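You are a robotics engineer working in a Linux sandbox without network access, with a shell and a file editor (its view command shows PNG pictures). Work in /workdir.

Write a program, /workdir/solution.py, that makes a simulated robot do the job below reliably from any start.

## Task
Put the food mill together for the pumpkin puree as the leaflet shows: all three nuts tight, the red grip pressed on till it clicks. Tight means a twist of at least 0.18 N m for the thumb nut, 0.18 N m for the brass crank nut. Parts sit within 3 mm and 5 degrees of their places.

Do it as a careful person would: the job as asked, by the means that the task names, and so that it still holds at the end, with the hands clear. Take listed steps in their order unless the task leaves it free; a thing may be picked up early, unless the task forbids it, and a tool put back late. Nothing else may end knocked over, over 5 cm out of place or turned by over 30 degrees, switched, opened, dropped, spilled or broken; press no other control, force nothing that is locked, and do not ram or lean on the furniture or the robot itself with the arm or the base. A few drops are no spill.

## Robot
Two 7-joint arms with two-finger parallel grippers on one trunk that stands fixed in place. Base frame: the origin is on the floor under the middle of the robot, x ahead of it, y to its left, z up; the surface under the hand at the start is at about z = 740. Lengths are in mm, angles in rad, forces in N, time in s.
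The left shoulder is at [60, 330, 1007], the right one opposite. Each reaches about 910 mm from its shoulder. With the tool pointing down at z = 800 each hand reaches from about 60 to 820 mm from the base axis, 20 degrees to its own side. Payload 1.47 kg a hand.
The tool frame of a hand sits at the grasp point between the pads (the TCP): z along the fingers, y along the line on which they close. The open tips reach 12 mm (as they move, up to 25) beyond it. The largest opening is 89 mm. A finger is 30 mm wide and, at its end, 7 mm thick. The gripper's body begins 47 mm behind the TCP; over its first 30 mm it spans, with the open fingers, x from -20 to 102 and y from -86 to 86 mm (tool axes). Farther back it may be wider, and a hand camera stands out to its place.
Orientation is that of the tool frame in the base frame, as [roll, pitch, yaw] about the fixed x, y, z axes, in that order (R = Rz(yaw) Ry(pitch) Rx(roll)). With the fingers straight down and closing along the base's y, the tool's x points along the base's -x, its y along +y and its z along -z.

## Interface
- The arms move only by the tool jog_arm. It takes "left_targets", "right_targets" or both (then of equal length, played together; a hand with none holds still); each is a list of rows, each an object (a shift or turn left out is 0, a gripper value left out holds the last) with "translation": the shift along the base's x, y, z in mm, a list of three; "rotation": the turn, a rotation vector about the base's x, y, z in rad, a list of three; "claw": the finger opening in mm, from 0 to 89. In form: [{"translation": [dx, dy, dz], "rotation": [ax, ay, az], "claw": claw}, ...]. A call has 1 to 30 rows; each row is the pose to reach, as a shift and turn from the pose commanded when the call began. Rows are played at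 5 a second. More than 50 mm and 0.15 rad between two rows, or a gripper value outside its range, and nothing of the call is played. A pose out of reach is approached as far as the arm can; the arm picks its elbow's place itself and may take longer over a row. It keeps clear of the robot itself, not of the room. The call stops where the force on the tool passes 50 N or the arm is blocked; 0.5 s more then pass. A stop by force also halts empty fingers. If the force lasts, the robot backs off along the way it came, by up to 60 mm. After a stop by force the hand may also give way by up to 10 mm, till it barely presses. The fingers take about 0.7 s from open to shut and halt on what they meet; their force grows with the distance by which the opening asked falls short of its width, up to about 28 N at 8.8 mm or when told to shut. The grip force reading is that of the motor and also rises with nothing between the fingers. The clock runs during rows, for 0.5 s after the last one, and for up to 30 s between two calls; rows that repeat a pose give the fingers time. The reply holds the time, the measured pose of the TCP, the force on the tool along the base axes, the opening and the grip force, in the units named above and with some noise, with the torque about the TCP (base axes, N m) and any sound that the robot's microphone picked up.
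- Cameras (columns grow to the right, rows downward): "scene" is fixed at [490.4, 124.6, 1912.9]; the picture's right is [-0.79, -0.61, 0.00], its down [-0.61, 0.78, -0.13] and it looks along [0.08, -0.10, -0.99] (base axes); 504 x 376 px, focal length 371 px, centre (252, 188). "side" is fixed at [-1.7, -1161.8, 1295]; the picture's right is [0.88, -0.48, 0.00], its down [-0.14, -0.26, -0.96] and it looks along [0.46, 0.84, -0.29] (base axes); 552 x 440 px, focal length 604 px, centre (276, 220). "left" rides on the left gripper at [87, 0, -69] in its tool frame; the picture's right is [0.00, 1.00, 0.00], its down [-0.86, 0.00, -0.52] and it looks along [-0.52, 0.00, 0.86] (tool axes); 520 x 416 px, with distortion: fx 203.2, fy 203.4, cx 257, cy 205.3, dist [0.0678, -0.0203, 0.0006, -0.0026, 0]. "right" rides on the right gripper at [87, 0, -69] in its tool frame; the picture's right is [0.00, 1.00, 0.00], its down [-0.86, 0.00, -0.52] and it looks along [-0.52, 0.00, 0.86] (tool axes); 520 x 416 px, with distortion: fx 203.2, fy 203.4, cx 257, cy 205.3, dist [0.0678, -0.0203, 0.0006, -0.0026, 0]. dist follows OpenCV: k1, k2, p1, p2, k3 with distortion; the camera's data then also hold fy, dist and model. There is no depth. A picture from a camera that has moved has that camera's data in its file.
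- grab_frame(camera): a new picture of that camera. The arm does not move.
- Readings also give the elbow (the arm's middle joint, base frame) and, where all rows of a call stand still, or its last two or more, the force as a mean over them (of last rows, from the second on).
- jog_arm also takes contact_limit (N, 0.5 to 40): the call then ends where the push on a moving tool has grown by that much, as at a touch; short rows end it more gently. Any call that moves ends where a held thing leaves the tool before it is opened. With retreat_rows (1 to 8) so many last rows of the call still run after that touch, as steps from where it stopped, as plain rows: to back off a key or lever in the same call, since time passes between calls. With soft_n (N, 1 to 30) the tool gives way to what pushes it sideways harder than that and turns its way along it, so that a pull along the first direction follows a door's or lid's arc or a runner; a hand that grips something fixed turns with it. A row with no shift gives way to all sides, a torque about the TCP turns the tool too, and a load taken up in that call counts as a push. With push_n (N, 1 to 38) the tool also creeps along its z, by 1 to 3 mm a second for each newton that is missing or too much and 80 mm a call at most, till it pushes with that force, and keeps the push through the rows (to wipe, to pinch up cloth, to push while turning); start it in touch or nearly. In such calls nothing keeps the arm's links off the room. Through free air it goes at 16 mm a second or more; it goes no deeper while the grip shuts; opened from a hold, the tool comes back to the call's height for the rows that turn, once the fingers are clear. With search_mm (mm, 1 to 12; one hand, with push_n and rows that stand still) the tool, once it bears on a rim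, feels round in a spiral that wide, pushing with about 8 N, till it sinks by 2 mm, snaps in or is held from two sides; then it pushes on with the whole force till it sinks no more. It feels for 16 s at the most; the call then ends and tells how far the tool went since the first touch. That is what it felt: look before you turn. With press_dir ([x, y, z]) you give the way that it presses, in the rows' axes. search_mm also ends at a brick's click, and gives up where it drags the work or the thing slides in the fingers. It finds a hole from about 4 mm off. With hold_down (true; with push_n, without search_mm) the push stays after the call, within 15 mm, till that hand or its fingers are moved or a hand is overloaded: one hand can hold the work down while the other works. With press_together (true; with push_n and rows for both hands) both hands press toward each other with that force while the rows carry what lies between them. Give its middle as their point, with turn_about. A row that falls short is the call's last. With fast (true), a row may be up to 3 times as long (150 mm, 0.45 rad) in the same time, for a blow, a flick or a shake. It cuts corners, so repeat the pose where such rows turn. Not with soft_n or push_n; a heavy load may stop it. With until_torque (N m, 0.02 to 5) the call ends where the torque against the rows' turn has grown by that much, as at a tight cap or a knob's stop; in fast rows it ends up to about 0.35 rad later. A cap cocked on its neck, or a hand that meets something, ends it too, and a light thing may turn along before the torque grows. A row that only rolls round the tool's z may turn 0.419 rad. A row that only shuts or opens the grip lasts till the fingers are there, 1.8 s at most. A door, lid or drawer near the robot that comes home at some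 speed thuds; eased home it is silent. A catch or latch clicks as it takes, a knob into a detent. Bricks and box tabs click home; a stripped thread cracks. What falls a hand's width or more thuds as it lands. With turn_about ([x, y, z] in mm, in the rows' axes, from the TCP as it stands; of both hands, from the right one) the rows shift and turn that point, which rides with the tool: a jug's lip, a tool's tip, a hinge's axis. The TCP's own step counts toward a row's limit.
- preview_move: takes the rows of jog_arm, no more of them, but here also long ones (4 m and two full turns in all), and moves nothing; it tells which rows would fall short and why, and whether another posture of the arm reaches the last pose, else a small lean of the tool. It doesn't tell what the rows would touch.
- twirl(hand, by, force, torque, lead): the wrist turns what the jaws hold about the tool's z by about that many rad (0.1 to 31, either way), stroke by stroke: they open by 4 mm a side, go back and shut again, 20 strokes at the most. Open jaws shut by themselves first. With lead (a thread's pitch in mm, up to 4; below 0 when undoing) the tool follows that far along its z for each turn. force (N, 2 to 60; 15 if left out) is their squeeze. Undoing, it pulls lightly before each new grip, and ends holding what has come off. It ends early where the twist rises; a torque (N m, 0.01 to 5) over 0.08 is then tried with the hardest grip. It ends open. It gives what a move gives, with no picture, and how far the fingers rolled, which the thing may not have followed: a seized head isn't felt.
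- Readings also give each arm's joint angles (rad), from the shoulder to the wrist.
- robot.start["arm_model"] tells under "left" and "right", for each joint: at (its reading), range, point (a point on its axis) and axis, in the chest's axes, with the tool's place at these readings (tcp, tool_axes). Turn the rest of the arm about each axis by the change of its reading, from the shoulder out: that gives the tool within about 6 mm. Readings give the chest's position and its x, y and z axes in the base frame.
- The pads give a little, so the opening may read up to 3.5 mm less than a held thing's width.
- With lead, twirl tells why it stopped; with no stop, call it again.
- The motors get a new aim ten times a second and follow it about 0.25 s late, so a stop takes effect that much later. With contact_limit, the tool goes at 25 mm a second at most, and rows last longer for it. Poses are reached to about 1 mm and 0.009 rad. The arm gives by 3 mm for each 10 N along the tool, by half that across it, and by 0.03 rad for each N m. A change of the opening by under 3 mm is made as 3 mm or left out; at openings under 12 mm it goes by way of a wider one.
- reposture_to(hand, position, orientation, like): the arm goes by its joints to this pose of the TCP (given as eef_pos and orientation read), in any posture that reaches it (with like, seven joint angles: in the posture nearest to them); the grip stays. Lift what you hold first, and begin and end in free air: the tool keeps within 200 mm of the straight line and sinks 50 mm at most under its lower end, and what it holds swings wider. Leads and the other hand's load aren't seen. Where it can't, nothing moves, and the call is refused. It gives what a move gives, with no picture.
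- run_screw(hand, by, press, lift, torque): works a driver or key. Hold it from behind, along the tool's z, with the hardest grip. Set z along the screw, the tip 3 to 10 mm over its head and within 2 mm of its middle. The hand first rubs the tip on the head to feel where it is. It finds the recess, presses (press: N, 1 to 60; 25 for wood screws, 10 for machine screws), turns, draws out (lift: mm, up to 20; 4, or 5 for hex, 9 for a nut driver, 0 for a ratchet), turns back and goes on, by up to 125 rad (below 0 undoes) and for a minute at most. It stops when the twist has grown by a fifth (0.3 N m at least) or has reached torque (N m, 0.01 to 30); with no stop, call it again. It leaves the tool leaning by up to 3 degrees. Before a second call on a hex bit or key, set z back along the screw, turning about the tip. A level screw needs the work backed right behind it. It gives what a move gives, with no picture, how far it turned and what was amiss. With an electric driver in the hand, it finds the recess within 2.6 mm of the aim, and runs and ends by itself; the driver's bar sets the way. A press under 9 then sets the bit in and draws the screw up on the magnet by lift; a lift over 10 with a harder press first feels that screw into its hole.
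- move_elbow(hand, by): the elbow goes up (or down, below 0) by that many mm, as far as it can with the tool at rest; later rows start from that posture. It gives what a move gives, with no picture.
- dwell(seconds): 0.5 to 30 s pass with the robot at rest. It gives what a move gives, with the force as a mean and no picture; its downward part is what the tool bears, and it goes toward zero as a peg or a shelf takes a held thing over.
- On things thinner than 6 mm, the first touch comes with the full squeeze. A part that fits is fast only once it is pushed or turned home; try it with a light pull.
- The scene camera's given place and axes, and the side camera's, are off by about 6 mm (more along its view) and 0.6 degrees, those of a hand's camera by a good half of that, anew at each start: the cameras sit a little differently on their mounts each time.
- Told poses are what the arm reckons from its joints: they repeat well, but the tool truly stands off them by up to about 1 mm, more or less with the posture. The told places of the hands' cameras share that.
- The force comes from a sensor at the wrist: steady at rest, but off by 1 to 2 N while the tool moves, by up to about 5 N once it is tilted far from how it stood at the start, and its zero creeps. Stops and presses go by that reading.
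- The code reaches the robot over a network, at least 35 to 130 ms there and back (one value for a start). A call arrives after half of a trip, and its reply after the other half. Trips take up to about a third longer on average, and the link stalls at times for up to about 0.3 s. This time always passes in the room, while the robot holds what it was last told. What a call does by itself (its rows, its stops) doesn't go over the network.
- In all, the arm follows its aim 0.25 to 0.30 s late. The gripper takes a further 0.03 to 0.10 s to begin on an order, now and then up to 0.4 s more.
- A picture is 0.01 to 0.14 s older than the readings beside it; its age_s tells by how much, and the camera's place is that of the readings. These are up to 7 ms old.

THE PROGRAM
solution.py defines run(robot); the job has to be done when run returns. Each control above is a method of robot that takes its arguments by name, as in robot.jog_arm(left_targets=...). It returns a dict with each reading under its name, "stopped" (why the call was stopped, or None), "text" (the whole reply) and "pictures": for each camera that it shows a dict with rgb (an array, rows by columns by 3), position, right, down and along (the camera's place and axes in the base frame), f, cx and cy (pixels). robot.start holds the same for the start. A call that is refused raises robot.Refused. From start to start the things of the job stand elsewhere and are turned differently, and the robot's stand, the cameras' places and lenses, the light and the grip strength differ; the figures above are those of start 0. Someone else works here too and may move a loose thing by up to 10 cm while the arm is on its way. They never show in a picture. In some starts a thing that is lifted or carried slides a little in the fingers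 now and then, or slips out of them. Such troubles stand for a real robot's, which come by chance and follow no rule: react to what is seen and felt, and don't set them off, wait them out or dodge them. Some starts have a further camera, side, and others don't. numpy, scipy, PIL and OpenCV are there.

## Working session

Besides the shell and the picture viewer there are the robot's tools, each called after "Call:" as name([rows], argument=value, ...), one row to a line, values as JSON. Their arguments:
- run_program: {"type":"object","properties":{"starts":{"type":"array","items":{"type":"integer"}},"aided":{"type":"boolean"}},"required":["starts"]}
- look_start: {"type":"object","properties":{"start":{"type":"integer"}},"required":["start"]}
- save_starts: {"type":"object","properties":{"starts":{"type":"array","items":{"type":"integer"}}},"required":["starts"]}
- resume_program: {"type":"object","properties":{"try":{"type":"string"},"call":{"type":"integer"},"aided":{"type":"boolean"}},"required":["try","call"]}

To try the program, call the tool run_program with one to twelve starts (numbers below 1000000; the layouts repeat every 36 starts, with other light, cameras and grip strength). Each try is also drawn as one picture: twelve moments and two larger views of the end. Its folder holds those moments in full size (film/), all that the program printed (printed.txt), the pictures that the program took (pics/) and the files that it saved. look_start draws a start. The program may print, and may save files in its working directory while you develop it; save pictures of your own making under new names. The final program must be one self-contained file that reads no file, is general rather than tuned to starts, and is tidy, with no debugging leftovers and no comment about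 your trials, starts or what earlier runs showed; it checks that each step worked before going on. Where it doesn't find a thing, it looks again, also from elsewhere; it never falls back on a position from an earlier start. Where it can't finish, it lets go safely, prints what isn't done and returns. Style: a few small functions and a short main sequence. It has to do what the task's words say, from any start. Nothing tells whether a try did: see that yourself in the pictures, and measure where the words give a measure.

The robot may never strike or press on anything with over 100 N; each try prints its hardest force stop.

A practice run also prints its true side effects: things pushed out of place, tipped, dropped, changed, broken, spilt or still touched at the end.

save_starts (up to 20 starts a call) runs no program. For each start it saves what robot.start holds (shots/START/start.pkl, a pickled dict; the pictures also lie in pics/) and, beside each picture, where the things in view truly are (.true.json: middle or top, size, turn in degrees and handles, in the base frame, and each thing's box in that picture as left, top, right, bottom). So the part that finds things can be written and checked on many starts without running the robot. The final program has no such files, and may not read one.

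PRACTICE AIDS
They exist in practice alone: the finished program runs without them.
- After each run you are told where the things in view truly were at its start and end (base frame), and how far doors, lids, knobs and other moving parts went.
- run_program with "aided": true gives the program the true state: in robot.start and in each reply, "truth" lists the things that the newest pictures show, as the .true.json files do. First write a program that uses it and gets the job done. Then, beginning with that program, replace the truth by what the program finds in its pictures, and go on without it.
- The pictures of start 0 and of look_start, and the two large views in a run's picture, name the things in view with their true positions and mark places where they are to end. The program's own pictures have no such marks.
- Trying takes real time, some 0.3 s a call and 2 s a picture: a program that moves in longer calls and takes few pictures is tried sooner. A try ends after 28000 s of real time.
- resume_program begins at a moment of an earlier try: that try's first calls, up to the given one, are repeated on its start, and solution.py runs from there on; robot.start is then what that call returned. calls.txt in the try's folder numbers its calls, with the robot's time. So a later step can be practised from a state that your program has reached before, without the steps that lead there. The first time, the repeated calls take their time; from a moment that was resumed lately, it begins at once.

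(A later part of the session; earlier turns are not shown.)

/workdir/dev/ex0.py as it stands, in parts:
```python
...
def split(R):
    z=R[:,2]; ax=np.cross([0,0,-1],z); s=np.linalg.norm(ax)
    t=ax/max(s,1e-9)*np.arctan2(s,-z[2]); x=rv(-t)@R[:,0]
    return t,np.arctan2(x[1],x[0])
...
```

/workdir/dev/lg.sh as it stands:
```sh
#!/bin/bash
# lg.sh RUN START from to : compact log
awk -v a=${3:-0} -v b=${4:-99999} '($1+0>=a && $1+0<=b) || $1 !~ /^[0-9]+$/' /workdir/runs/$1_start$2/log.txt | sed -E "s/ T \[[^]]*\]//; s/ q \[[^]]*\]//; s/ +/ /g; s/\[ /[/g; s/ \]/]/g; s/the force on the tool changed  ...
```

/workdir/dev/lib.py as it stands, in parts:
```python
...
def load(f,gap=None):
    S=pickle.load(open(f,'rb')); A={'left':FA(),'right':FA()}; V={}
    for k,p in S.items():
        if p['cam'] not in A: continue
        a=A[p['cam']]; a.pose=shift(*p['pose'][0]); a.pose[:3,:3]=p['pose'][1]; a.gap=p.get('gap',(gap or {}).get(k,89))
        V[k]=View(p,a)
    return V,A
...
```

```bash
cd /workdir; cat > dev/st.sh <<'E'
#!/bin/bash
# st.sh RUN START from to : compact stroke log: n t rows pos yaw F Tz gap
awk -v a=${3:-0} -v b=${4:-99999} '($1+0>=a && $1+0<=b)' /workdir/runs/$1_start$2/log.txt | sed -E "s/ q \[[^]]*\]//; s/ Ey [-0-9.]+//; s/ +/ /g; s/\[ /[/g; s/ \]/]/g; s/the force on the tool changed by as much as was asked.*/TOUCH/; s/'contact_limit'/cl/; s/ w[0-9]+ / /; s/\] \[[^ ]+ [^ ]+ ([^ ]+)\] F/] y\1 F/; s/T \[[^ ]+ [^ ]+ ([^ ]+)\]/Tz \1/; s/, / /g" | cut -c1-${W:-140}
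E
chmod +x dev/st.sh; dev/st.sh 018 1 331 420
```

```text
 331 t577 look left
 331 t577 = refit_mill True m0.57/335 bowl [677.6 -38.4 806.] y-91.8 t0.0 ERR [-0.4 -1.4 -0.] (y-92 t0)
 331 t577 = refit_part m0.64/60 second thumb nut [668.6 42.4 871.] y-91.5 t0.0 ERR [-0.4 -1.6 -2.] (y-142 t0)
 332 t581 . l 11 {cl: 4} [669.3 41.9 888.9] y-25.7 F [0.6 -0.1 0.4] Tz 0.0 g 42.3 
 333 t583 . l 8 [669.1 42.1 888.1] y111.9 F [0.5 0.1 0.0] Tz 0.0 g 42.3 
 334 t584 . l 2 [669.2 42.1 888.] y111.7 F [0.7 -0.1 0.1] Tz 0.02 g 24.8 
 335 t585 . l 3 [668.7 42.1 887.9] y96.3 F [-0.5 -0.3 2.5] Tz 0.0 g 24.4 
 336 t587 . l 6 [668. 43.5 887.6] y4.8 F [-3.3 3.0 3.7] Tz 0.0 g 24.4 
 337 t589 . l 6 [667.5 45.4 887.3] y-86.4 F [2.3 1.9 1.2] Tz -0.01 g 23.9 
 338 t591 . l 6 [668.3 44.9 887.2] y-162.8 F [4.0 0.2 1.6] Tz -0.01 g 23.9 
 339 t592 . l 3 [669.2 44.2 887.1] y-162.4 F [0.5 0.0 0.2] Tz 0.0 g 36.1 
 340 t596 . l 14 [669.4 44.5 887.9] y111.6 F [0.6 0.1 0.0] Tz 0.0 g 36.1 
 341 t597 . l 2 [668.3 43.6 888.4] y111.5 F [-1.8 -0.7 0.8] Tz -0.02 g 24.8 
 342 t599 . l 6 [667.1 43.9 888.] y20.1 F [-4.4 1.4 3.2] Tz -0.01 g 24.4 
 343 t601 . l 6 [667.1 46.4 887.4] y-71.5 F [2.7 2.1 0.9] Tz 0.0 g 23.9 
 344 t603 . l 6 [668. 45.2 887.] y-162.7 F [3.5 1.2 0.8] Tz -0.01 g 23.9 
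 345 t604 . l 3 [668.2 45.8 886.] y-162.3 F [0.3 0.0 0.3] Tz 0.0 g 36.1 
 346 t608 . l 14 [668.2 46.1 888.3] y111.5 F [0.6 0.4 0.2] Tz 0.0 g 36.1 
 347 t609 . l 2 [667.2 45.3 888.] y111.4 F [-2.2 -0.1 0.7] Tz -0.02 g 24.4 
 348 t611 . l 6 [666.8 45.5 887.5] y20.1 F [0.1 0.0 0.3] Tz -0.03 g 24.4 
 349 t612 . l 6 [666.6 45.1 887.5] y-71.1 F [1.9 -0.7 3.3] Tz 0.02 g 24.4 
 350 t614 . l 6 [666.2 45.3 887.4] y-155.2 F [-2.8 2.0 3.5] Tz 0.02 g 24.4 
 351 t616 . l 3 [665.5 45.5 887.2] y-162.5 F [2.5 -1.2 2.4] Tz -0.01 g 24.4 
 352 t617 . l 3 [666.4 45.1 886.9] y-162.5 F [0.5 0.6 0.3] Tz 0.0 g 36.1 
 353 t620 . l 14 [666.2 45.2 888.6] y111.7 F [0.7 0.3 0.4] Tz 0.0 g 36.1 
 354 t622 . l 2 [666.3 45.3 888.8] y111.6 F [0.8 0.4 0.6] Tz -0.01 g 24.8 
 355 t624 . l 6 [665.9 45.4 888.6] y20.4 F [0.5 0.7 2.8] Tz 0.03 g 24.8 
 356 t626 . l 6 [666.1 45.7 888.4] y-56.3 F [0.7 1.1 2.8] Tz -0.01 g 24.4 
 357 t627 . l 6 [666.2 45.5 888.1] y-147.3 F [1.0 0.2 2.6] Tz 0.03 g 24.4 
 358 t629 . l 3 [666.2 45.5 888.1] y-162.4 F [0.7 0.8 3.7] Tz 0.02 g 24.4 
 359 t630 . l 3 [666.3 45.5 888.2] y-162.4 F [0.7 0.2 0.0] Tz -0.01 g 36.1 
 360 t634 . l 14 [666.4 46.3 887.9] y111.7 F [0.8 0.3 -0.1] Tz 0.0 g 36.1 
 361 t635 . l 2 [666.5 45.7 887.8] y111.7 F [0.3 -0.1 0.1] Tz 0.0 g 24.8 
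 362 t637 . l 6 [666.8 45.7 887.5] y27.6 F [0.4 0.7 3.0] Tz -0.02 g 24.8 
 363 t639 . l 6 [666.3 45.5 887.2] y-63.7 F [1.0 0.2 2.9] Tz 0.0 g 24.4 
 364 t641 . l 6 [666.3 45.5 887.] y-155.1 F [1.1 0.2 1.1] Tz -0.03 g 24.4 
 365 t642 . l 3 [666.3 45.4 887.] y-162.4 F [-0.5 0.9 2.7] Tz -0.01 g 24.4 
 366 t644 . l 3 [665.6 45.9 887.] y-162.4 F [0.6 0.4 0.6] Tz 0.0 g 36.1 
 367 t647 . l 14 [665.9 46. 888.7] y111.8 F [0.8 0.2 0.2] Tz 0.0 g 36.1 
 368 t648 . l 2 [665.9 46.1 888.5] y111.7 F [1.5 0.6 0.4] Tz 0.02 g 24.8 
 369 t650 . l 6 [666.2 45.6 887.8] y20. F [3.7 -0.8 1.6] Tz 0.01 g 24.4 
 370 t652 . l 6 [666.5 44.8 887.4] y-63.8 F [-2.6 1.6 2.9] Tz -0.01 g 24.4 
 371 t654 . l 6 [665.6 45.4 887.4] y-155.1 F [-0.6 -0.5 3.0] Tz 0.01 g 24.4 
 372 t655 . l 3 [665.5 45.4 887.4] y-162.2 F [2.9 -1.4 1.9] Tz -0.03 g 24.4 
 373 t657 . l 3 [666.4 45.3 886.8] y-162.2 F [0.8 0.4 0.2] Tz -0.01 g 36.3 
 374 t660 . l 14 [666.4 44.6 889.] y111.6 F [0.3 0.3 0.6] Tz 0.0 g 36.3 
 375 t662 . l 2 [666.2 45.3 888.2] y111.5 F [-1.1 0.2 0.8] Tz -0.02 g 24.8 
 376 t663 . l 6 [665.8 45.5 887.9] y20.1 F [-1.0 1.4 3.2] Tz -0.01 g 24.4 
 377 t665 . l 6 [665.6 46. 888.] y-71.3 F [2.4 0.3 2.7] Tz -0.03 g 24.4 
 378 t667 . l 6 [666. 45.8 887.8] y-162.5 F [1.4 0.2 2.6] Tz -0.03 g 24.4 
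 379 t669 . l 3 [666.7 45.2 887.5] y-162.5 F [0.7 0.4 0.4] Tz -0.01 g 36.3 
 380 t672 . l 14 [667.1 45.4 888.5] y111.7 F [0.9 0.1 0.6] Tz -0.01 g 36.3 
 381 t673 . l 2 [666.4 45.1 888.3] y111.7 F [-1.4 -0.1 0.4] Tz -0.02 g 24.8 
 382 t675 . l 6 [666. 46. 888.] y19.7 F [-0.5 0.5 3.7] Tz 0.02 g 24.4 
 383 t677 . l 6 [666.1 46.5 887.7] y-63.3 F [4.0 0.1 2.5] Tz 0.01 g 24.4 
 384 t679 . l 6 [666.4 46.2 887.5] y-147.5 F [-2.7 2.7 5.2] Tz 0.0 g 23.9 
 385 t680 . l 3 [666. 46.6 887.3] y-162.5 F [4.1 -1.0 1.8] Tz 0.04 g 23.9 
 386 t682 . l 3 [666.4 46.6 886.8] y-162.5 F [0.8 0.5 0.4] Tz 0.0 g 35.2 
 387 t685 . l 14 [666. 46.6 888.] y111.7 F [0.7 0.5 0.3] Tz 0.0 g 35.2 
 388 t686 . l 2 [665.7 46.4 888.9] y111.7 F [-0.1 0.8 0.3] Tz 0.0 g 24.8 
 389 t688 . l 6 [666.5 47. 888.3] y35.4 F [3.4 -0.8 1.7] Tz 0.1 g 26.0 
 390 t690 . l 5 [667.9 48.3 886.7] y-17.9 F [1.1 3.4 2.3] Tz 0.04 g 25.5 
 391 t692 . l 6 [669.1 49.6 885.2] y-93.9 F [5.3 1.7 0.2] Tz 0.25 g 26.0 
 392 t693 . l 3 [668.2 46.5 885.1] y-110. F [-2.3 0.1 3.3] Tz 0.07 g 25.3 
 393 t694 . l 5 [668.3 48.1 885.2] y-162.8 F [-0.8 2.2 5.9] Tz -0.11 g 24.4 
 394 t696 . l 3 [667.2 48.5 886.9] y-162.3 F [0.8 0.5 0.2] Tz 0.0 g 36.3 
 395 t699 . l 14 [667.8 49.1 888.3] y111.6 F [0.7 0.6 0.3] Tz -0.01 g 36.3 
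 396 t701 . l 2 [668. 49.1 888.3] y111.5 F [2.3 0.9 0.3] Tz -0.02 g 25.3 
 397 t703 . l 6 [667.7 48.5 887.3] y20.2 F [2.1 -0.7 0.4] Tz -0.05 g 25.3 
 398 t705 . l 6 [670.2 49.8 885.3] y-70.9 F [3.4 2.3 0.5] Tz 0.07 g 25.3 
 399 t706 . l 5 [670.7 48.8 885.2] y-132.2 F [1.2 -0.9 1.6] Tz 0.11 g 24.4 
 400 t708 . l 4 [671.4 49.5 884.9] y-162.7 F [0.3 2.3 5.4] Tz 0.09 g 25.5 
 401 t709 . l 3 [670.8 49.4 885.7] y-162.7 F [0.5 0.5 0.2] Tz -0.01 g 37.3 
 402 t712 . l 14 [670.5 49.3 888.1] y111.6 F [0.6 0.5 0.2] Tz 0.0 g 37.3 
 403 t714 . l 2 [670.7 49.5 888.1] y111.5 F [0.7 1.0 0.8] Tz -0.02 g 25.5 
 404 t716 . l 5 [670.9 50. 887.8] y58.1 F [3.6 1.8 0.3] Tz 0.06 g 25.3 
 405 t717 . l 5 [672. 49.9 885.5] y-9.7 F [-0.4 1.1 0.7] Tz 0.18 g 25.5 
 406 t718 . l 3 [672.1 50. 885.] y-33.7 F [2.4 -0.4 1.5] Tz -0.03 g 25.3 
 407 t720 . l 6 [672.1 50. 885.1] y-124.4 F [-0.3 1.1 4.0] Tz 0.06 g 25.5 
 408 t722 . l 4 [672.6 50.8 885.] y-162.6 F [1.5 0.5 3.3] Tz 0.2 g 25.5 
 409 t723 . l 3 [672.7 49.9 885.5] y-162.7 F [0.8 0.7 0.4] Tz -0.01 g 37.5 
 410 t727 . l 14 [672.9 50.3 889.1] y111.7 F [0.8 0.3 0.5] Tz -0.01 g 37.5 
 411 t728 . l 2 [673.3 50.8 888.3] y111.7 F [2.6 0.2 1.0] Tz 0.02 g 26.0 
 412 t729 . l 3 [673.4 50.7 888.] y96.6 F [0.5 0.8 2.8] Tz -0.01 g 25.3 
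 413 t731 . l 6 [673.3 51.6 885.7] y4.9 F [-0.9 2.9 0.3] Tz 0.01 g 25.3 
 414 t733 . l 6 [675.1 55.7 885.3] y-78.7 F [2.8 5.2 0.6] Tz 0.14 g 25.5 
 415 t734 . l 4 [676.6 56.4 885.1] y-109.1 F [5.2 1.7 0.4] Tz 0.35 g 25.5 
 416 t736 . l 3 [675.8 55.5 883.8] y-109.8 F [0.8 0.4 0.2] Tz 0.01 g 37.3 
 417 t737 . l 4 [675.7 55.1 918.6] y-109.8 F [0.8 0.6 0.4] Tz -0.01 g 37.3 
 418 t740 . l 12 [668.9 42.6 923.4] y-25.5 F [0.7 0.6 0.3] Tz 0.0 g 37.3 
 419 t740 look left
 419 t740 = refit_mill False m0.25/369 bowl [677.6 -38.4 806.] y-91.8 t0.0 ERR [16.6 -4.4 -0.] (y-107 t0)
 419 t740 FAILED in screw the bowl is not where it was
 419 t740 FAILED in fasten_bar the bowl is not where it was
 420 t743 . l 3 [669. 42.7 923.3] y-25.6 F [0.7 0.5 0.4] Tz 0.0 g 55.2 
```

```bash
cd /workdir; ls runs/018_start1; dev/st.sh 018 1 205 225; echo; dev/st.sh 018 34 205 249
```

```text
calls.txt
film
film.png
log.txt
pics
printed.txt
solution.py
views.pkl
 205 t378 . r 6 [665.8 -168.7 887.9] y-114.6 F [-4.5 -2.1 5.5] Tz 0.03 g 25.3 
 206 t379 . r 3 [664.9 -168.8 887.6] y-122.1 F [2.3 1.0 1.0] Tz 0.02 g 25.3 
 207 t380 . r 3 [666. -168.4 888.] y-122.1 F [-0.1 0.0 0.2] Tz 0.01 g 37.3 
 208 t384 . r 14 [666. -168.2 888.6] y151.9 F [0.1 -0.1 -0.1] Tz 0.01 g 37.3 
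 209 t386 . r 2 [666.1 -168.4 888.8] y151.8 F [-0.1 -0.5 0.3] Tz 0.0 g 25.5 
 210 t387 . r 6 [665. -168.7 888.4] y68.2 F [-2.6 0.1 2.7] Tz 0.03 g 25.5 
 211 t389 . r 6 [664.5 -168. 888.3] y-15.5 F [1.5 1.7 2.0] Tz -0.01 g 25.5 
 212 t391 . r 6 [665.3 -167.6 887.9] y-106.8 F [0.8 0.6 2.0] Tz 0.02 g 25.5 
 213 t392 . r 3 [665.6 -167.5 887.6] y-122.4 F [-0.4 -0.1 3.6] Tz 0.04 g 24.8 
 214 t394 . r 3 [665.2 -167.3 888.2] y-122.4 F [-0.3 -0.1 0.1] Tz 0.02 g 36.8 
 215 t397 . r 14 [665.4 -167.2 887.6] y152. F [-0.4 -0.1 0.0] Tz 0.02 g 36.8 
 216 t398 . r 2 [665.3 -168. 887.7] y151.9 F [-1.0 -1.9 0.4] Tz 0.01 g 25.3 
 217 t400 . r 6 [664.9 -168.2 887.1] y76. F [0.5 0.0 0.0] Tz 0.21 g 25.5 
 218 t401 . r 3 [664.7 -168.5 886.2] y60.6 F [-4.1 -0.6 2.7] Tz 0.2 g 23.9 
 219 t403 . r 3 [663.4 -167.9 885.4] y37.8 F [-1.5 1.0 0.8] Tz 0.18 g 26.0 
 220 t404 . r 4 [662.8 -168.3 885.1] y7.4 F [-2.8 -0.4 2.8] Tz 0.14 g 24.8 
 221 t406 . r 4 [661.3 -168.1 885.4] y-38.5 F [-1.9 -0.5 3.2] Tz 0.34 g 24.4 
 222 t407 . r 3 [661.3 -168.2 885.3] y-39. F [0.0 -0.1 0.0] Tz 0.02 g 36.3 
 223 t409 . r 4 [661.3 -168.3 920.9] y-39. F [-0.2 -0.1 0.0] Tz 0.01 g 36.3 
 224 t411 . r 8 [665.5 -165.7 922.3] y15. F [-0.2 -0.1 0.0] Tz 0.01 g 36.3 
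 225 t411 look right
 225 t411 = refit_mill True m0.53/292 bowl [677.3 -37.3 806.] y-92.4 t0.0 ERR [-0.7 -0.3 -0.] (y-92 t0)
 225 t411 = refit_part m0.60/59 first thumb nut [661.5 -167.2 867.3] y-92.4 t0.1 ERR [0.5 0.8 0.3] (y-57 t0)
 225 t411 = screw True first thumb nut
 225 t411 = assemble DONE first thumb nut
 225 t411 > assemble second thumb nut
 225 t411 > locate second thumb nut

 205 t389 . r 3 [658.3 -178. 887.6] y-122.9 F [-0.5 0.1 2.4] Tz 0.0 g 24.0 
 206 t391 . r 3 [658.2 -178. 887.1] y-122.9 F [-0.3 0.1 -0.2] Tz 0.0 g 36.0 
 207 t394 . r 14 [658.2 -178. 888.3] y151.4 F [-0.4 0.1 -0.3] Tz 0.0 g 36.0 
 208 t396 . r 2 [658.1 -177.2 888.6] y151.3 F [0.2 1.9 0.1] Tz -0.02 g 24.7 
 209 t397 . r 6 [658.5 -177.5 888.5] y59.7 F [-0.7 0.5 2.2] Tz -0.03 g 24.0 
 210 t399 . r 6 [658.5 -177.5 888.3] y-31.7 F [-0.8 -0.3 2.6] Tz 0.0 g 24.0 
 211 t401 . r 6 [657.9 -177.5 888.1] y-122.5 F [-0.9 -0.5 2.9] Tz 0.16 g 24.0 
 212 t402 . r 3 [657.5 -177.6 888.4] y-123.1 F [-0.4 0.1 -0.3] Tz 0.0 g 36.5 
 213 t406 . r 14 [657.9 -177.3 888.3] y151.8 F [-0.5 0.1 -0.1] Tz 0.0 g 36.5 
 214 t407 . r 2 [657.8 -177.5 888.4] y151.7 F [-0.5 -0.5 -0.1] Tz -0.08 g 24.7 
 215 t408 . r 4 [658. -177.8 888.] y121.1 F [-0.1 -0.8 2.3] Tz 0.19 g 25.7 
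 216 t410 . r 3 [657.8 -177.4 887.5] y105.4 F [-1.2 1.3 2.2] Tz 0.06 g 25.7 
 217 t411 . r 5 [656.8 -177.7 885.9] y37.1 F [-3.8 -0.5 1.2] Tz 0.3 g 24.7 
 218 t412 . r 3 [655.6 -177.6 885.4] y21.7 F [0.3 0.3 -0.3] Tz 0.2 g 25.9 
 219 t414 . r 3 [656.4 -177.5 885.5] y6.2 F [-1.3 0.6 3.1] Tz 0.03 g 25.2 
 220 t415 . r 6 [655.2 -178.2 885.4] y-77.2 F [-3.2 -0.4 2.7] Tz 0.14 g 25.9 
 221 t417 . r 4 [654.3 -177. 885.5] y-115.3 F [-3.3 0.7 4.2] Tz 0.29 g 25.7 
 222 t418 . r 3 [653.5 -177.5 885.5] y-123.1 F [-0.7 -0.2 2.5] Tz 0.18 g 25.9 
 223 t419 . r 3 [653. -177.5 885.7] y-123.1 F [-0.5 0.3 -0.3] Tz 0.0 g 37.7 
 224 t423 . r 14 [652.7 -177.5 888.7] y151.1 F [-0.6 0.3 -0.3] Tz 0.0 g 37.7 
 225 t424 . r 2 [653.2 -177.4 888.4] y151.1 F [1.7 1.3 0.3] Tz 0.02 g 25.9 
 226 t425 . r 3 [654.3 -178.3 888.] y128.2 F [-3.0 -1.8 3.0] Tz -0.07 g 24.5 
 227 t428 . r 6 [653.2 -177.9 887.2] y37.4 F [0.2 1.9 -0.3] Tz -0.13 g 24.5 
 228 t430 . r 6 [654.2 -180. 887.7] y-54.9 F [-1.8 -3.0 -0.1] Tz -0.03 g 24.5 
 229 t431 . r 5 [652. -177.3 886.2] y-122.3 F [-3.4 1.3 -0.4] Tz 0.26 g 25.7 
 230 t434 . r 3 [651.4 -178.7 884.8] y-122.9 F [-0.5 0.1 -0.4] Tz 0.0 g 37.7 
 231 t437 . r 14 [651.4 -178.8 888.4] y151.4 F [-0.6 0.1 -0.2] Tz 0.0 g 37.7 
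 232 t438 . r 2 [651.6 -176.7 889.2] y151.6 F [0.8 3.5 0.4] Tz 0.06 g 25.7 
 233 t440 . r 3 [652.7 -177.9 888.8] y136. F [-2.6 -0.6 3.3] Tz 0.13 g 25.7 
 234 t441 . r 4 [650.6 -177.8 887.5] y90.4 F [-0.7 0.4 0.7] Tz 0.12 g 25.7 
 235 t442 . r 4 [650. -176.3 886.2] y44.4 F [-3.4 0.7 1.1] Tz 0.13 g 25.7 
 236 t444 . r 4 [649.6 -176.1 885.7] y-0.9 F [-1.1 3.1 -0.2] Tz 0.15 g 25.7 
 237 t445 . r 4 [649.3 -176.4 885.7] y-39.2 F [-3.0 -2.3 3.3] Tz 0.08 g 25.9 
 238 t447 . r 5 [647.5 -178. 885.3] y-100.7 F [-3.1 -1.9 3.3] Tz 0.06 g 25.2 
 239 t448 . r 3 [646.3 -175.7 885.6] y-122.4 F [-2.1 1.5 2.3] Tz 0.27 g 25.2 
 240 t449 . r 3 [645.8 -176.7 885.5] y-122.9 F [-0.3 0.2 -0.2] Tz 0.0 g 37.2 
 241 t453 . r 14 [646.1 -176.5 888.] y151.4 F [-0.5 -0.1 -0.4] Tz 0.0 g 37.2 
 242 t454 . r 2 [646.2 -176.1 888.2] y151.5 F [0.3 1.2 0.1] Tz 0.07 g 25.2 
 243 t455 . r 3 [646.8 -176.9 888.] y136. F [0.4 -0.9 1.6] Tz 0.14 g 25.9 
 244 t457 . r 4 [645.7 -176.7 886.7] y98.2 F [-1.3 -0.1 -0.2] Tz 0.15 g 25.7 
 245 t458 . r 4 [646. -176.4 885.5] y67.9 F [-3.6 -1.6 1.0] Tz 0.34 g 24.0 
 246 t459 . r 3 [644.9 -177. 886.2] y67.3 F [-0.2 0.2 -0.1] Tz 0.0 g 36.0 
 247 t461 . r 4 [644.6 -177.3 921.4] y67.3 F [-0.5 0.2 -0.2] Tz 0.0 g 36.0 
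 248 t463 . r 8 [662.2 -175.5 922.5] y13.8 F [-0.5 0.0 -0.1] Tz 0.01 g 36.0 
 249 t463 look right
 249 t463 = refit_mill True m0.52/253 bowl [675.4 -48.4 806.] y-97.8 t0.0 ERR [0.4 -1.4 -0.] (y-98 t0)
 249 t463 = refit_part m0.63/59 first thumb nut [647.5 -176.7 867.2] y-97.8 t0.1 ERR [1.5 -0.7 0.2] (y91 t0)
 249 t463 = screw True first thumb nut
 249 t463 = assemble DONE first thumb nut
 249 t463 > assemble second thumb nut
 249 t463 > locate second thumb nut
```

```bash
cd /workdir; for s in 7 27; do n=$(grep -n '> fasten_grip' runs/018_start$s/log.txt | head -1 | awk '{print $2}'); grep '> fasten_grip' runs/018_start$s/log.txt | head -3; done; a=$(grep '> fasten_grip' runs/018_start7/log.txt | head -1 | awk '{print $1}'); W=260 dev/lg.sh 018 7 $((a-12)) $((a+22))
```

```text
 514 t931 w2065   > fasten_grip 
 538 t972 w2157   > fasten_grip 
 560 t1012 w2248   > fasten_grip 
 617 t1121 w2266   > fasten_grip 
 502 t916 . l 4 [605.3 100.8 867.6] [-172.7 9.3 -110.1] F [0.2, -0.4, -1.0] g 27.7 Ey 255.1 
 503 t918 . l rep [603.8 36.3 938.8] [-160.1 -5.7 -96.9] F [0.2, -0.2, -1.1] g 27.7 Ey 267.0 
 504 t919 . l rep [602.4 -26.8 952.] [-153.7 -25.2 -86.9] F [0.6, 0.2, -0.9] g 27.7 Ey 257.0 
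 505 t921 . l rep [598.1 -169.1 963.1] [-179.4 -72. -48.1] F [0.8, 0.4, -0.8] g 27.7 Ey 192.9 
 506 t922 . l 2 [597.8 -169.2 955.3] [179.1 -72.1 -46.7] F [0.7, 0.7, -0.5] g 27.7 Ey 191.0 
 507 t922 look left
 507 t922 = refit_load from [-34.8 0.6 27.3] moved [-0.2 0.2 -3.] [-0.1 -0.9 -0.2] red grip [605.8 -179.1 935.5] y57.3 t1.1 ERR [-2.2 1.9 0.5] (y122 t2)
 507 t922 load match 0.61/58
 507 t922 = refit_mill True m0.61/25 bowl [625.3 -91. 806.] y-97.3 t0.0 ERR [-1.7 0. -0.] (y-97 t0)
 507 t922 = refit_part m0.49/50 crank [609.9 -146.1 874.6] y-93.7 t1.2 ERR [-1.1 -0.1 -0.4] (y-94 t1)
 508 t924 . l 7 {cl: 4} [599.1 -169. 935.2] [-178.3 -72.9 -50.2] F [0.5, 0.7, -0.4] g 27.7 Ey 185.9 
 509 t924 look left
 509 t924 = refit_load from [-35. 0.8 24.3] moved [-0.5 -0.7 -0.3] [0. -0.3 0.4] red grip [607.5 -178.4 915.2] y56.2 t0.7 ERR [-1.5 1.6 0.2] (y121 t1)
 509 t924 load match 0.61/60
 509 t924 = refit_mill True m0.60/30 bowl [625.3 -91. 806.] y-97.3 t0.0 ERR [-1.7 0. -0.] (y-97 t0)
 509 t924 = refit_part m0.34/31 crank [609.8 -145.4 874.6] y-94.0 t1.3 ERR [-1.2 0.6 -0.4] (y-94 t1)
 510 t926 . l 2 [599. -168.8 935.7] [179.5 -73.4 -48.4] F [0.5, 0.6, -0.3] g 27.7 Ey 188.1 
 511 t928 . l 9 {cl: 4} [599.5 -169.3 913.9] [179.9 -73.8 -48.7] F [0.6, 0.6, 0.3] g 27.7 Ey 180.2 ["stopped in row 9 (left hand): TOUCH
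 511 t928 = lower True above -2.0
 512 t930 . l 3 [599.5 -169.3 913.9] [179.9 -73.8 -48.7] F [0.6, 0.6, -0.3] g 45.1 Ey 179.8 
 512 t930 = insert 
 513 t931 . l 5 [599.2 -169.5 958.5] [179.8 -73.8 -48.6] F [0.7, 0.4, -0.4] g 45.1 Ey 193.9 
 514 t931 look left
 514 t931 = refit_mill True m0.41/38 bowl [625.3 -91. 806.] y-97.3 t0.0 ERR [-1.7 0. -0.] (y-97 t0)
 514 t931 = refit_part m0.56/62 red grip [607.1 -177.9 896.1] y-94.6 t0.6 ERR [-2.9 1.1 2.1] (y121 t1)
 514 t931 = sits True red grip
 514 t931 > fasten_grip 
 515 t933 . l 2 [599.6 -169.3 972.] [179.9 -73.8 -48.7] F [0.5, 0.5, -0.3] g 45.1 Ey 198.0 
 516 t936 . l rep [309.7 330. 1060.3] [-179.9 -0.3 0.2] F [0.4, -0.6, -0.9] g 45.1 Ey 320.9 
 517 t938 . r rep [607.1 -177.8 992.8] [180. 0.1 15.1] F [0.4, -0.1, -0.1] g 25.5 Ey -293.1 
 518 t939 . r 2 [607.2 -177.9 971.8] [180. -0.1 15.1] F [0.4, 0.1, 0.0] g 0.0 Ey -291.9 
 519 t939 look right
 519 t939 = refit_mill True m0.57/335 bowl [626.9 -90.5 806.] y-97.7 t0.0 ERR [-0.1 0.5 -0.] (y-97 t0)
 519 t939 = refit_part m0.58/66 crank [612. -145.2 874.4] y-92.9 t1.2 ERR [0. 0.8 -0.6] (y-93 t1)
 519 t939 = refit_part m0.65/64 red grip [613.1 -177.6 895.8] y-91.4 t0.4 ERR [3.1 1.4 1.8] (y121 t1)
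 520 t942 . r 2 [613.3 -177.7 948.1] [-180. 0. 14.6] F [0.2, 0.2, -0.3] g 0.0 Ey -289.9 
 521 t943 . r 6 {cl: 4} [614.7 -178.3 938.7] [179.9 0. 15.1] F [0.2, -0.4, 1.0] g 0.0 Ey -290.0 ["stopped in row 6 (right hand): TOUCH
 522 t946 . r 8 {'push_n': 12} [616.8 -178.4 938.] [179.9 -0.6 15.] F [-0.2, -1.1, 11.8] g 0.0 Ey -289.9 
 523 t948 . r 8 {'push_n': 16} [617.6 -179.1 937.2] [179.8 -0.7 15.] F [-1.4, -3.3, 17.9] g 0.0 Ey -289.9 ['heard: snap']
 524 t950 . r 8 {'push_n': 20} [617.7 -179.2 937.1] [179.8 -1. 15.] F [-0.7, -3.0, 19.4] g 0.0 Ey -290.1 
 525 t952 . r 8 {'push_n': 24} [618.8 -179.3 937.1] [179.8 -1.2 15.] F [-1.6, -4.2, 25.4] g 0.0 Ey -290.0 
 526 t954 . r 8 {'push_n': 28} [619.9 -179.7 937.] [179.8 -1.4 15.] F [-0.8, -3.6, 27.0] g 0.0 Ey -290.0 
 527 t956 . r 8 {'push_n': 32} [621.1 -179.5 936.8] [179.7 -1.7 15.] F [-1.2, -4.4, 31.6] g 0.0 Ey -290.0 
 528 t959 . r 8 {'push_n': 36} [622. -179.4 937.] [179.7 -1.9 15.] F [-1.5, -4.3, 35.5] g 0.0 Ey -290.0 
 529 t962 . r 11 [614.1 -178.1 951.2] [180. -0.1 15.1] F [0.0, 0.0, -0.4] g 0.0 Ey -291.0 
 529 t962 FAILED in fasten_grip the red grip did not click
 530 t963 . l 3 [310.2 330. 1060.3] [-179.9 -0.3 0.1] F [0.2, 0.0, -0.9] g 63.3 Ey 322.0 
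 531 t964 . r 3 [614.3 -178.1 951.5] [180. -0.1 15.1] F [0.2, 0.1, -0.3] g 17.9 Ey -291.0 
 532 t965 . r 2 [614.3 -178.2 978.6] [180. -0.1 15.1] F [0.5, 0.0, 0.1] g 17.9 Ey -292.1 
 533 t968 . r rep [309.4 -329.9 1059.6] [179.9 -0.2 0.1] F [0.3, 0.3, 0.1] g 17.9 Ey -331.1 
 534 t970 . r rep [542.6 -194.2 998.] [-179.9 -25.7 0.] F [0.1, 0.0, 0.1] g 17.9 Ey -329.1 
 535 t970 . r 2 [542.4 -193.9 973.7] [179.8 -25.9 0.1] F [0.5, 0.4, -0.1] g 88.8 Ey -326.1 
 536 t970 look right
 File "solution.py", line 1587, in g
 r = f(*a, **kw)
 File "solution.py", line 1450, in fasten_grip
 raise Failed(f'the {grip.name} did not click')
<run_path>.Failed: the red grip did not click

During handling of the above exception, another exception occurred:

Traceback (most recent call last):
 File "solution.py", line 1664, in run
 _run(_Proxy(robot))
 ~~~~^^^^^^^^^^^^^^^
 File "solution.py", line 1496, in run
 assemble(arms, *to_do[0])
 ~~~~~~~~^^^^^^^^^^^^^^^^^
 File "solution.py", line 1587, in g
 r = f(*a, **kw)
 File "solution.py", line 1479, in assemble
 return fasten and fasten(arms, part)
 ~~~~~~^^^^^^^^^^^^
 File "solution.py", line 1593, in g
 raise RuntimeError('dev guard')
RuntimeError: dev guard
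```

```bash
cd /workdir; cat > dev/tr.py <<'E'
import sys,pickle,numpy as np
run,start=sys.argv[1:3]; a=int(sys.argv[3]) if len(sys.argv)>3 else 0; b=int(sys.argv[4]) if len(sys.argv)>4 else 10**6
names=sys.argv[5].split(',') if len(sys.argv)>5 else ['food mill bowl','mill paddle','mill crank','brass crank nut']
f=open(f'/workdir/runs/{run}_start{start}/views.pkl','rb'); last=None
while 1:
    try: r=pickle.load(f)
    except EOFError: break
    if a<=r['n']<=b:
        s=' | '.join('%s %s y%d t%d'%(k.split()[-1] if k!='brass crank nut' else 'brass',','.join(str(int(c)) for c in t['centre']),t['yaw'],t['tilt']) for k in r['truth'] for t in r['truth'][k] if any(n in k for n in names))
        s=' | '.join(sorted(s.split(' | ')))
        if s!=last: print(r['n'],s)
        last=s
E
for s in 7 27 2; do echo == $s; a=$(grep 'DONE crank' runs/018_start$s/log.txt | head -1 | awk '{print $1}'); grep -E '> screw|= screw|> set_crank|SET|FAILED in (fasten|carry)' runs/018_start$s/log.txt | awk -v a=$a '$1>=a' | sed -E 's/ +/ /g; s/ t[0-9]+ w[0-9]+//' | tr '\n' ';'; echo; python3 dev/tr.py 018 $s $a; done
```

```text
== 7
 380 > screw right arc 37 pitch 0; 433 = screw False brass nut; 433 > set_crank ; 439 = set_crank SET; 445 > screw left arc 18 pitch 24; 485 = screw True brass nut; 529 FAILED in fasten_grip the red grip did not click; 551 FAILED in fasten_grip the red grip did not click; 573 FAILED in fasten_grip the red grip did not click;
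357 bowl 627,-91,806 y-97 t0 | brass 765,-439,747 y10 t0 | crank 608,-146,874 y-97 t2 | paddle 626,-115,830 y-96 t0
373 bowl 627,-91,806 y-97 t0 | brass 613,-113,919 y132 t10 | crank 608,-146,874 y-97 t2 | paddle 626,-115,830 y-96 t0
375 bowl 627,-91,806 y-97 t0 | brass 613,-113,900 y128 t3 | crank 608,-146,874 y-97 t2 | paddle 626,-115,830 y-96 t0
380 bowl 627,-91,806 y-97 t0 | brass 612,-113,887 y131 t1 | crank 608,-146,875 y-97 t3 | paddle 626,-115,830 y-96 t1
433 bowl 627,-91,806 y-97 t0 | brass 612,-114,882 y-136 t0 | crank 610,-147,874 y-93 t2 | paddle 627,-114,830 y-92 t0
448 bowl 627,-91,806 y-97 t0 | brass 612,-114,882 y-136 t0 | crank 610,-147,874 y-92 t2 | paddle 627,-114,830 y-92 t0
485 bowl 627,-91,806 y-97 t0 | brass 613,-115,880 y-81 t1 | crank 611,-147,874 y-94 t2 | paddle 627,-116,830 y-101 t1
494 bowl 627,-91,806 y-97 t0 | brass 613,-113,881 y-81 t1 | crank 611,-146,875 y-94 t1 | paddle 627,-115,830 y-100 t1
514 bowl 627,-91,806 y-97 t0 | brass 613,-113,881 y-80 t1 | crank 612,-146,875 y-93 t1 | paddle 627,-115,830 y-99 t1
536 bowl 627,-91,806 y-97 t0 | brass 613,-113,881 y-77 t1 | crank 613,-146,875 y-90 t1 | paddle 627,-114,830 y-96 t1
558 bowl 627,-90,806 y-97 t0 | brass 613,-113,881 y-74 t1 | crank 615,-145,875 y-87 t1 | paddle 627,-113,830 y-93 t1
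== 27
 430 FAILED in carry the brass nut slipped out of the fingers; 483 > set_crank ; 488 = set_crank SET; 495 > screw left arc 23 pitch 0; 589 = screw True brass nut; 632 FAILED in fasten_grip the red grip did not click;
417 bowl 626,13,806 y-92 t0 | brass 588,-253,755 y56 t0 | crank 615,-46,874 y-88 t2 | paddle 628,-12,830 y-89 t0
437 bowl 626,13,806 y-92 t0 | brass 589,-250,755 y31 t0 | crank 615,-46,874 y-88 t2 | paddle 628,-12,830 y-89 t0
476 bowl 626,13,806 y-92 t0 | brass 616,-11,919 y36 t0 | crank 615,-46,874 y-88 t2 | paddle 628,-12,830 y-89 t0
478 bowl 626,13,806 y-92 t0 | brass 614,-12,899 y37 t5 | crank 615,-46,874 y-88 t2 | paddle 628,-12,830 y-89 t0
483 bowl 626,13,806 y-92 t0 | brass 613,-13,887 y37 t1 | crank 615,-46,875 y-87 t3 | paddle 627,-13,830 y-88 t1
589 bowl 627,13,806 y-92 t0 | brass 615,-14,880 y-147 t1 | crank 615,-46,875 y-89 t1 | paddle 629,-14,830 y-96 t1
598 bowl 627,13,806 y-92 t0 | brass 614,-12,880 y-147 t0 | crank 615,-45,875 y-89 t0 | paddle 629,-13,830 y-95 t0
617 bowl 627,13,806 y-92 t0 | brass 614,-12,880 y-145 t1 | crank 616,-45,875 y-87 t1 | paddle 629,-13,830 y-94 t1
== 2
 380 > screw left arc 37 pitch 0; 435 = screw False brass nut; 435 > set_crank ; 442 FAILED in fasten_crank the crank is not in its place; 451 > set_crank ; 455 FAILED in fasten_crank the crank is not in its place; 464 > set_crank ; 468 FAILED in fasten_crank the crank is not in its place; 477 > set_crank ;
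354 bowl 632,12,806 y-98 t0 | brass 863,-291,747 y-73 t0 | crank 621,-45,874 y-83 t4 | paddle 631,-11,830 y-84 t0
373 bowl 632,12,806 y-98 t0 | brass 618,-13,916 y-77 t2 | crank 621,-45,874 y-83 t4 | paddle 631,-11,830 y-84 t0
375 bowl 632,12,806 y-98 t0 | brass 617,-12,897 y-78 t3 | crank 621,-45,874 y-83 t4 | paddle 631,-11,830 y-84 t0
380 bowl 632,12,806 y-98 t0 | brass 617,-11,887 y-73 t0 | crank 622,-44,874 y-83 t7 | paddle 632,-9,830 y-84 t0
435 bowl 631,12,806 y-98 t0 | brass 617,-12,882 y7 t0 | crank 587,-28,872 y-152 t7 | paddle 624,-25,830 y-152 t0
```

```bash
cd /workdir; for s in 9; do a=$(grep '> assemble crank' runs/018_start$s/log.txt | head -1 | awk '{print $1}'); b=$(grep 'DONE crank' runs/018_start$s/log.txt | head -1 | awk '{print $1}'); W=170 dev/lg.sh 018 $s $a $b | grep -v -E 'look|^ *File|^ *r = |^ *raise|rep |Traceback|^$|~~|^ *[a-z_]' ; python3 dev/tr.py 018 $s $a $b bowl,paddle,'mill crank'; done
```

```text
 351 t603 = refit_mill True m0.67/355 bowl [673.8 65. 806.] y-94.1 t0.0 ERR [-0.2 2. 0.] (y-94 t0)
 351 t603 = refit_part m0.62/60 second thumb nut [669.6 145.7 867.3] y-94.1 t0.0 ERR [0.6 1.7 0.3] (y-175 t0)
 351 t603 = screw True second thumb nut
 351 t603 = assemble DONE second thumb nut
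 351 t603 > assemble crank
 351 t603 > locate crank
 352 t605 . l 2 [672.3 142.5 931.2] [179.8 0.1 -17.6] F [0.0, -0.2, -0.1] g 36.1 Ey 273.0 
 354 t609 . l 2 [542.8 328.4 943.6] [-179.9 -25.7 0.] F [0.7, -0.9, 0.0] g 88.8 Ey 333.0 
 357 t611 = find 0.41 crank [613.7 406.8 762.4] y-0.4 t15.0 ERR [-0.3 0.8 -3.6] (y179 t17)
 357 t611 = stand_upright crank [613.7 406.8 762.4] y-0.4 t15.0 ERR [-0.3 0.8 -3.6] (y179 t17)
 357 t611 = plan_carry 1.46 left lean 15>0 yaw -0>-94 goal [660.6 40.6 863.5]
 357 t611 > pick crank
 359 t615 . l 3 [593.7 400.5 828.2] [-174.9 -14.1 -1.1] F [0.4, -0.6, 0.3] g 41.6 Ey 349.1 
 361 t619 . l 17 {cl: 4} [607.3 407.5 776.5] [-177.6 -15. -0.4] F [0.4, -0.9, 0.0] g 41.6 Ey 359.1 
 362 t621 . l 2 [606.4 408.3 776.6] [-177.9 -15. -0.3] F [0.0, -1.3, 1.9] g 24.4 Ey 359.9 
 362 t621 = pick m0.49 gap 24.4 crank [613.5 407.4 763.5] y-0.4 t14.8 ERR [-0.5 1.4 -2.5] (y179 t17)
 362 t621 > insert 
 363 t622 . l 4 [606.3 408. 871.5] [-177.9 -14.9 -0.3] F [0.5, -0.6, -0.5] g 24.4 Ey 350.8 
 365 t626 . l 2 [660.6 12.3 936.5] [-180. -0.3 -93.6] F [0.0, 0.1, -0.5] g 24.4 Ey 212.0 
 366 t626 = refit_load from [-29.6 1.3 26.8] moved [0.7 -1.8 -0.8] [-0. -1.2 -0.2] crank [660.8 7.7 922.1] y-93.7 t1.3 ERR [-0.2 -1.3 -1.9] (y86 t5)
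 366 t626 load match 0.32/109
 366 t626 = refit_mill True m0.54/278 bowl [673.7 64.7 806.] y-94.2 t0.0 ERR [-0.3 1.7 0.] (y-94 t0)
 366 t626 = refit_part m0.60/41 paddle [675.7 40.3 829.6] y-89.7 t0.5 ERR [1.7 3.3 -0.4] (y-94 t0)
 367 t629 . l 7 {cl: 4} [660. 12.1 917.3] [-179.7 -1.5 -89.9] F [-0.1, 0.1, -0.5] g 24.4 Ey 214.8 
 368 t629 = refit_load from [-28.8 -0.4 26.] moved [0.1 -0.3 -0.8] [-0.3 -0.9 0.4] crank [660.7 7. 903.3] y-90.4 t0.9 ERR [-0.3 -2. -1.7] (y90 t5)
 368 t629 load match 0.33/107
 368 t629 = refit_mill True m0.59/314 bowl [673.5 64.4 806.] y-94.2 t0.0 ERR [-0.5 1.4 0.] (y-94 t0)
 368 t629 = refit_part m0.59/40 paddle [675.6 40.8 829.6] y-87.2 t0.5 ERR [1.6 3.8 -0.4] (y-94 t0)
 369 t631 . l 2 [660.8 12.2 916.6] [-179.6 -2.7 -86.6] F [0.0, -0.1, -0.7] g 24.4 Ey 216.8 
 370 t632 . l 11 {cl: 4} [661.5 11.9 911.3] [-179.6 -2.6 -86.6] F [0.0, 0.1, -0.5] g 24.4 Ey 217.0 ["stopped in row 4 (left hand): TOUCH
 371 t650 . l 3 {'push_n': 6, 'search_mm': 3} [659.8 9.3 910.4] [-178.8 -2.2 -87.7] F [1.9, 0.3, 5.0] g 24.4 Ey 217.0 ['the left tool went since the first touch: [-1.1, -
 371 t650 = lower False above 20.5
 372 t651 . l 3 [657.8 9.2 925.7] [-179.4 -2.7 -86.7] F [-0.1, 0.0, -0.5] g 24.4 Ey 219.1 
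 373 t651 = refit_load from [-28.8 -0.8 25.2] moved [-0.6 0.5 -0.9] [-0.2 -1.3 -0.3] crank [658.6 4.2 911.9] y-86.8 t1.0 ERR [0.6 -1.8 -1.1] (y93 t3)
 373 t651 load match 0.34/110
 373 t651 = refit_mill True m0.54/310 bowl [673.6 64.5 806.] y-94.3 t0.0 ERR [-0.4 1.5 0.] (y-94 t0)
 373 t651 = refit_part m0.59/42 paddle [675.8 43.8 829.7] y-78.0 t0.4 ERR [1.8 6.8 -0.3] (y-94 t0)
 374 t654 . l 5 {cl: 4} [666.4 13.1 916.6] [-179.2 -3.4 -77.8] F [0.0, 0.1, -0.7] g 24.4 Ey 218.0 
 375 t654 = refit_load from [-29.3 -0.3 24.4] moved [0.3 -0.1 -0.1] [-0.2 -0.1 0.1] crank [668.2 7.8 902.9] y-78.1 t0.4 ERR [1.2 -1.2 -1.1] (y102 t3)
 375 t654 load match 0.36/108
 375 t654 = refit_mill True m0.57/298 bowl [673.6 64.4 806.] y-94.2 t0.0 ERR [-0.4 1.4 0.] (y-94 t0)
 375 t654 = refit_part m0.58/50 paddle [676. 41.7 829.6] y-85.0 t0.6 ERR [2. 4.7 -0.4] (y-94 t0)
 376 t656 . l 2 [662.4 13.1 916.8] [-179. -4. -84.6] F [0.3, -0.1, -0.3] g 23.9 Ey 223.0 
 377 t658 . l 11 {cl: 4} [662.4 12.9 911.1] [-179. -4. -84.6] F [0.2, -0.2, 0.3] g 23.9 Ey 222.1 ["stopped in row 4 (left hand): TOUCH
 378 t675 . l 3 {'push_n': 6, 'search_mm': 3} [659.4 12. 911.1] [-178.7 -3.9 -85.4] F [0.9, -0.7, 5.8] g 23.9 Ey 224.1 ['the left tool went since the first touch: [-3.1, 
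 378 t675 = lower False above 21.4
 379 t676 . l 2 [658.8 13.5 925.9] [-179.2 -3.8 -84.9] F [0.0, 0.0, -0.6] g 23.9 Ey 224.9 
 380 t676 = refit_load from [-29. -0.4 24.3] moved [-0.4 0.4 -0.1] [0.1 -0.2 -0.2] crank [659.5 8.2 912.2] y-85.0 t0.2 ERR [0.5 -0.8 -0.8] (y95 t3)
 380 t676 load match 0.36/108
 380 t676 = refit_mill True m0.57/301 bowl [673.5 64.6 806.] y-94.3 t0.0 ERR [-0.5 1.6 0.] (y-94 t0)
 380 t676 = refit_part m0.57/44 paddle [675.9 43.9 829.6] y-77.9 t0.5 ERR [1.9 6.9 -0.4] (y-94 t0)
 381 t678 . l 5 {cl: 4} [666.2 13.1 916.5] [-178.9 -3.9 -77.9] F [-0.1, -0.2, -0.8] g 23.9 Ey 221.8 
 382 t678 = refit_load from [-29.4 0. 24.2] moved [0. 0. -0.2] [0. -0.2 0.1] crank [667.6 7.9 902.9] y-78.0 t0.4 ERR [0.6 -1.1 -1.1] (y102 t3)
 382 t678 load match 0.37/108
 382 t678 = refit_mill True m0.57/293 bowl [673.3 64.5 806.] y-94.2 t0.0 ERR [-0.7 1.5 0.] (y-94 t0)
 382 t678 = refit_part m0.57/45 paddle [675.6 43.8 829.6] y-78.0 t0.5 ERR [1.6 6.8 -0.4] (y-94 t0)
 383 t680 . l 2 [666.1 14.3 916.7] [-179. -4.4 -77.9] F [0.3, 0.1, -0.5] g 23.9 Ey 222.9 
 384 t682 . l 11 {cl: 4} [666.1 14.4 911.3] [-179.1 -4.3 -77.9] F [0.1, 0.0, 0.3] g 23.9 Ey 223.1 ["stopped in row 5 (left hand): TOUCH
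 385 t699 . l 3 {'push_n': 6, 'search_mm': 3} [663.5 12.8 911.1] [-178.7 -4.3 -78.3] F [0.6, -0.7, 5.3] g 23.9 Ey 225.2 ['the left tool went since the first touch: [-3.1,
 385 t699 = lower False above 21.5
 386 t700 . l 2 [662.2 13.7 925.5] [-179.5 -4.4 -77.7] F [-0.1, 0.0, -0.6] g 23.9 Ey 226.1 
 386 t700 FAILED in insert the crank does not go onto its seat
 386 t700 FAILED in carry the crank does not go onto its seat
 386 t700 > set_down 
 387 t701 . l 2 [662.2 13.9 941.6] [-179.4 -4.4 -77.7] F [0.2, -0.2, -0.4] g 23.9 Ey 226.0 
 390 t705 . l 3 [604. 406.1 799.7] [-177.2 -18.8 -0.4] F [0.6, -0.9, -0.2] g 23.9 Ey 349.9 
 391 t705 = refit_load from [-29.4 0.1 24.] moved [1. 0.3 0.2] [0.1 0.1 -1.7] crank [613.7 407.4 788.1] y1.5 t14.9 ERR [1.7 1.4 1.1] (y180 t18)
 391 t705 load match 0.30/105
 392 t708 . l 14 {cl: 3} [604.4 405.9 778.6] [-177.3 -18.7 -1.2] F [0.7, -0.9, -0.1] g 23.9 Ey 354.0 ["stopped in row 8 (left hand): TOUCH
 393 t709 . l 3 [604.4 406. 778.6] [-177.3 -18.7 -1.2] F [0.5, -1.0, 0.1] g 42.1 Ey 354.0 
 394 t710 . l 3 [604.4 406. 778.6] [-177.3 -18.7 -1.2] F [0.6, -0.5, 0.2] g 60.0 Ey 354.0 
 395 t712 . l 3 [604.4 406.4 864.4] [-177.3 -18.7 -1.2] F [0.7, -0.5, -0.1] g 60.0 Ey 346.0 
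 397 t715 . r 3 [309.9 -330.3 1060.3] [180. 0.1 -0.1] F [0.1, -0.4, -0.2] g 88.8 Ey -330.8 
 399 t718 . l 2 [590.3 120.1 943.7] [-180. -26.2 -0.3] F [0.8, -0.7, -0.2] g 88.8 Ey 297.1 
 402 t719 = refit_mill True m0.66/890 bowl [673.1 65.1 806.] y-94.2 t0.0 ERR [-0.9 2.1 0.] (y-94 t0)
 402 t719 = refit_mill True m0.66/820 bowl [673.1 65. 806.] y-94.2 t0.0 ERR [-0.9 2. 0.] (y-94 t0)
 402 t719 = refit_part m0.26/283 crank [660.3 72.9 876.1] y85.6 t0.1 ERR [48.3 -334.1 111.1] (y178 t16)
 402 t719 = sits True crank
 402 t719 = assemble DONE crank
 402 t719 > assemble brass nut
 402 t719 > locate brass nut
<run_path>.Failed: the fingers missed the crank
During handling of the above exception, another exception occurred:
RuntimeError: dev guard
351 bowl 674,63,806 y-94 t0 | crank 614,406,766 y179 t17 | paddle 674,37,830 y-94 t0
366 bowl 674,63,806 y-94 t0 | crank 661,9,924 y86 t5 | paddle 674,37,830 y-94 t0
368 bowl 674,63,806 y-94 t0 | crank 661,9,905 y90 t5 | paddle 674,37,830 y-94 t0
373 bowl 674,63,806 y-94 t0 | crank 658,6,913 y93 t3 | paddle 674,37,830 y-94 t0
375 bowl 674,63,806 y-94 t0 | crank 667,9,904 y102 t3 | paddle 674,37,830 y-94 t0
380 bowl 674,63,806 y-94 t0 | crank 659,9,913 y95 t3 | paddle 674,37,830 y-94 t0
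382 bowl 674,63,806 y-94 t0 | crank 667,9,904 y102 t3 | paddle 674,37,830 y-94 t0
391 bowl 674,63,806 y-94 t0 | crank 612,406,787 y180 t18 | paddle 674,37,830 y-94 t0
400 bowl 674,63,806 y-94 t0 | crank 612,407,765 y178 t16 | paddle 674,37,830 y-94 t0
```

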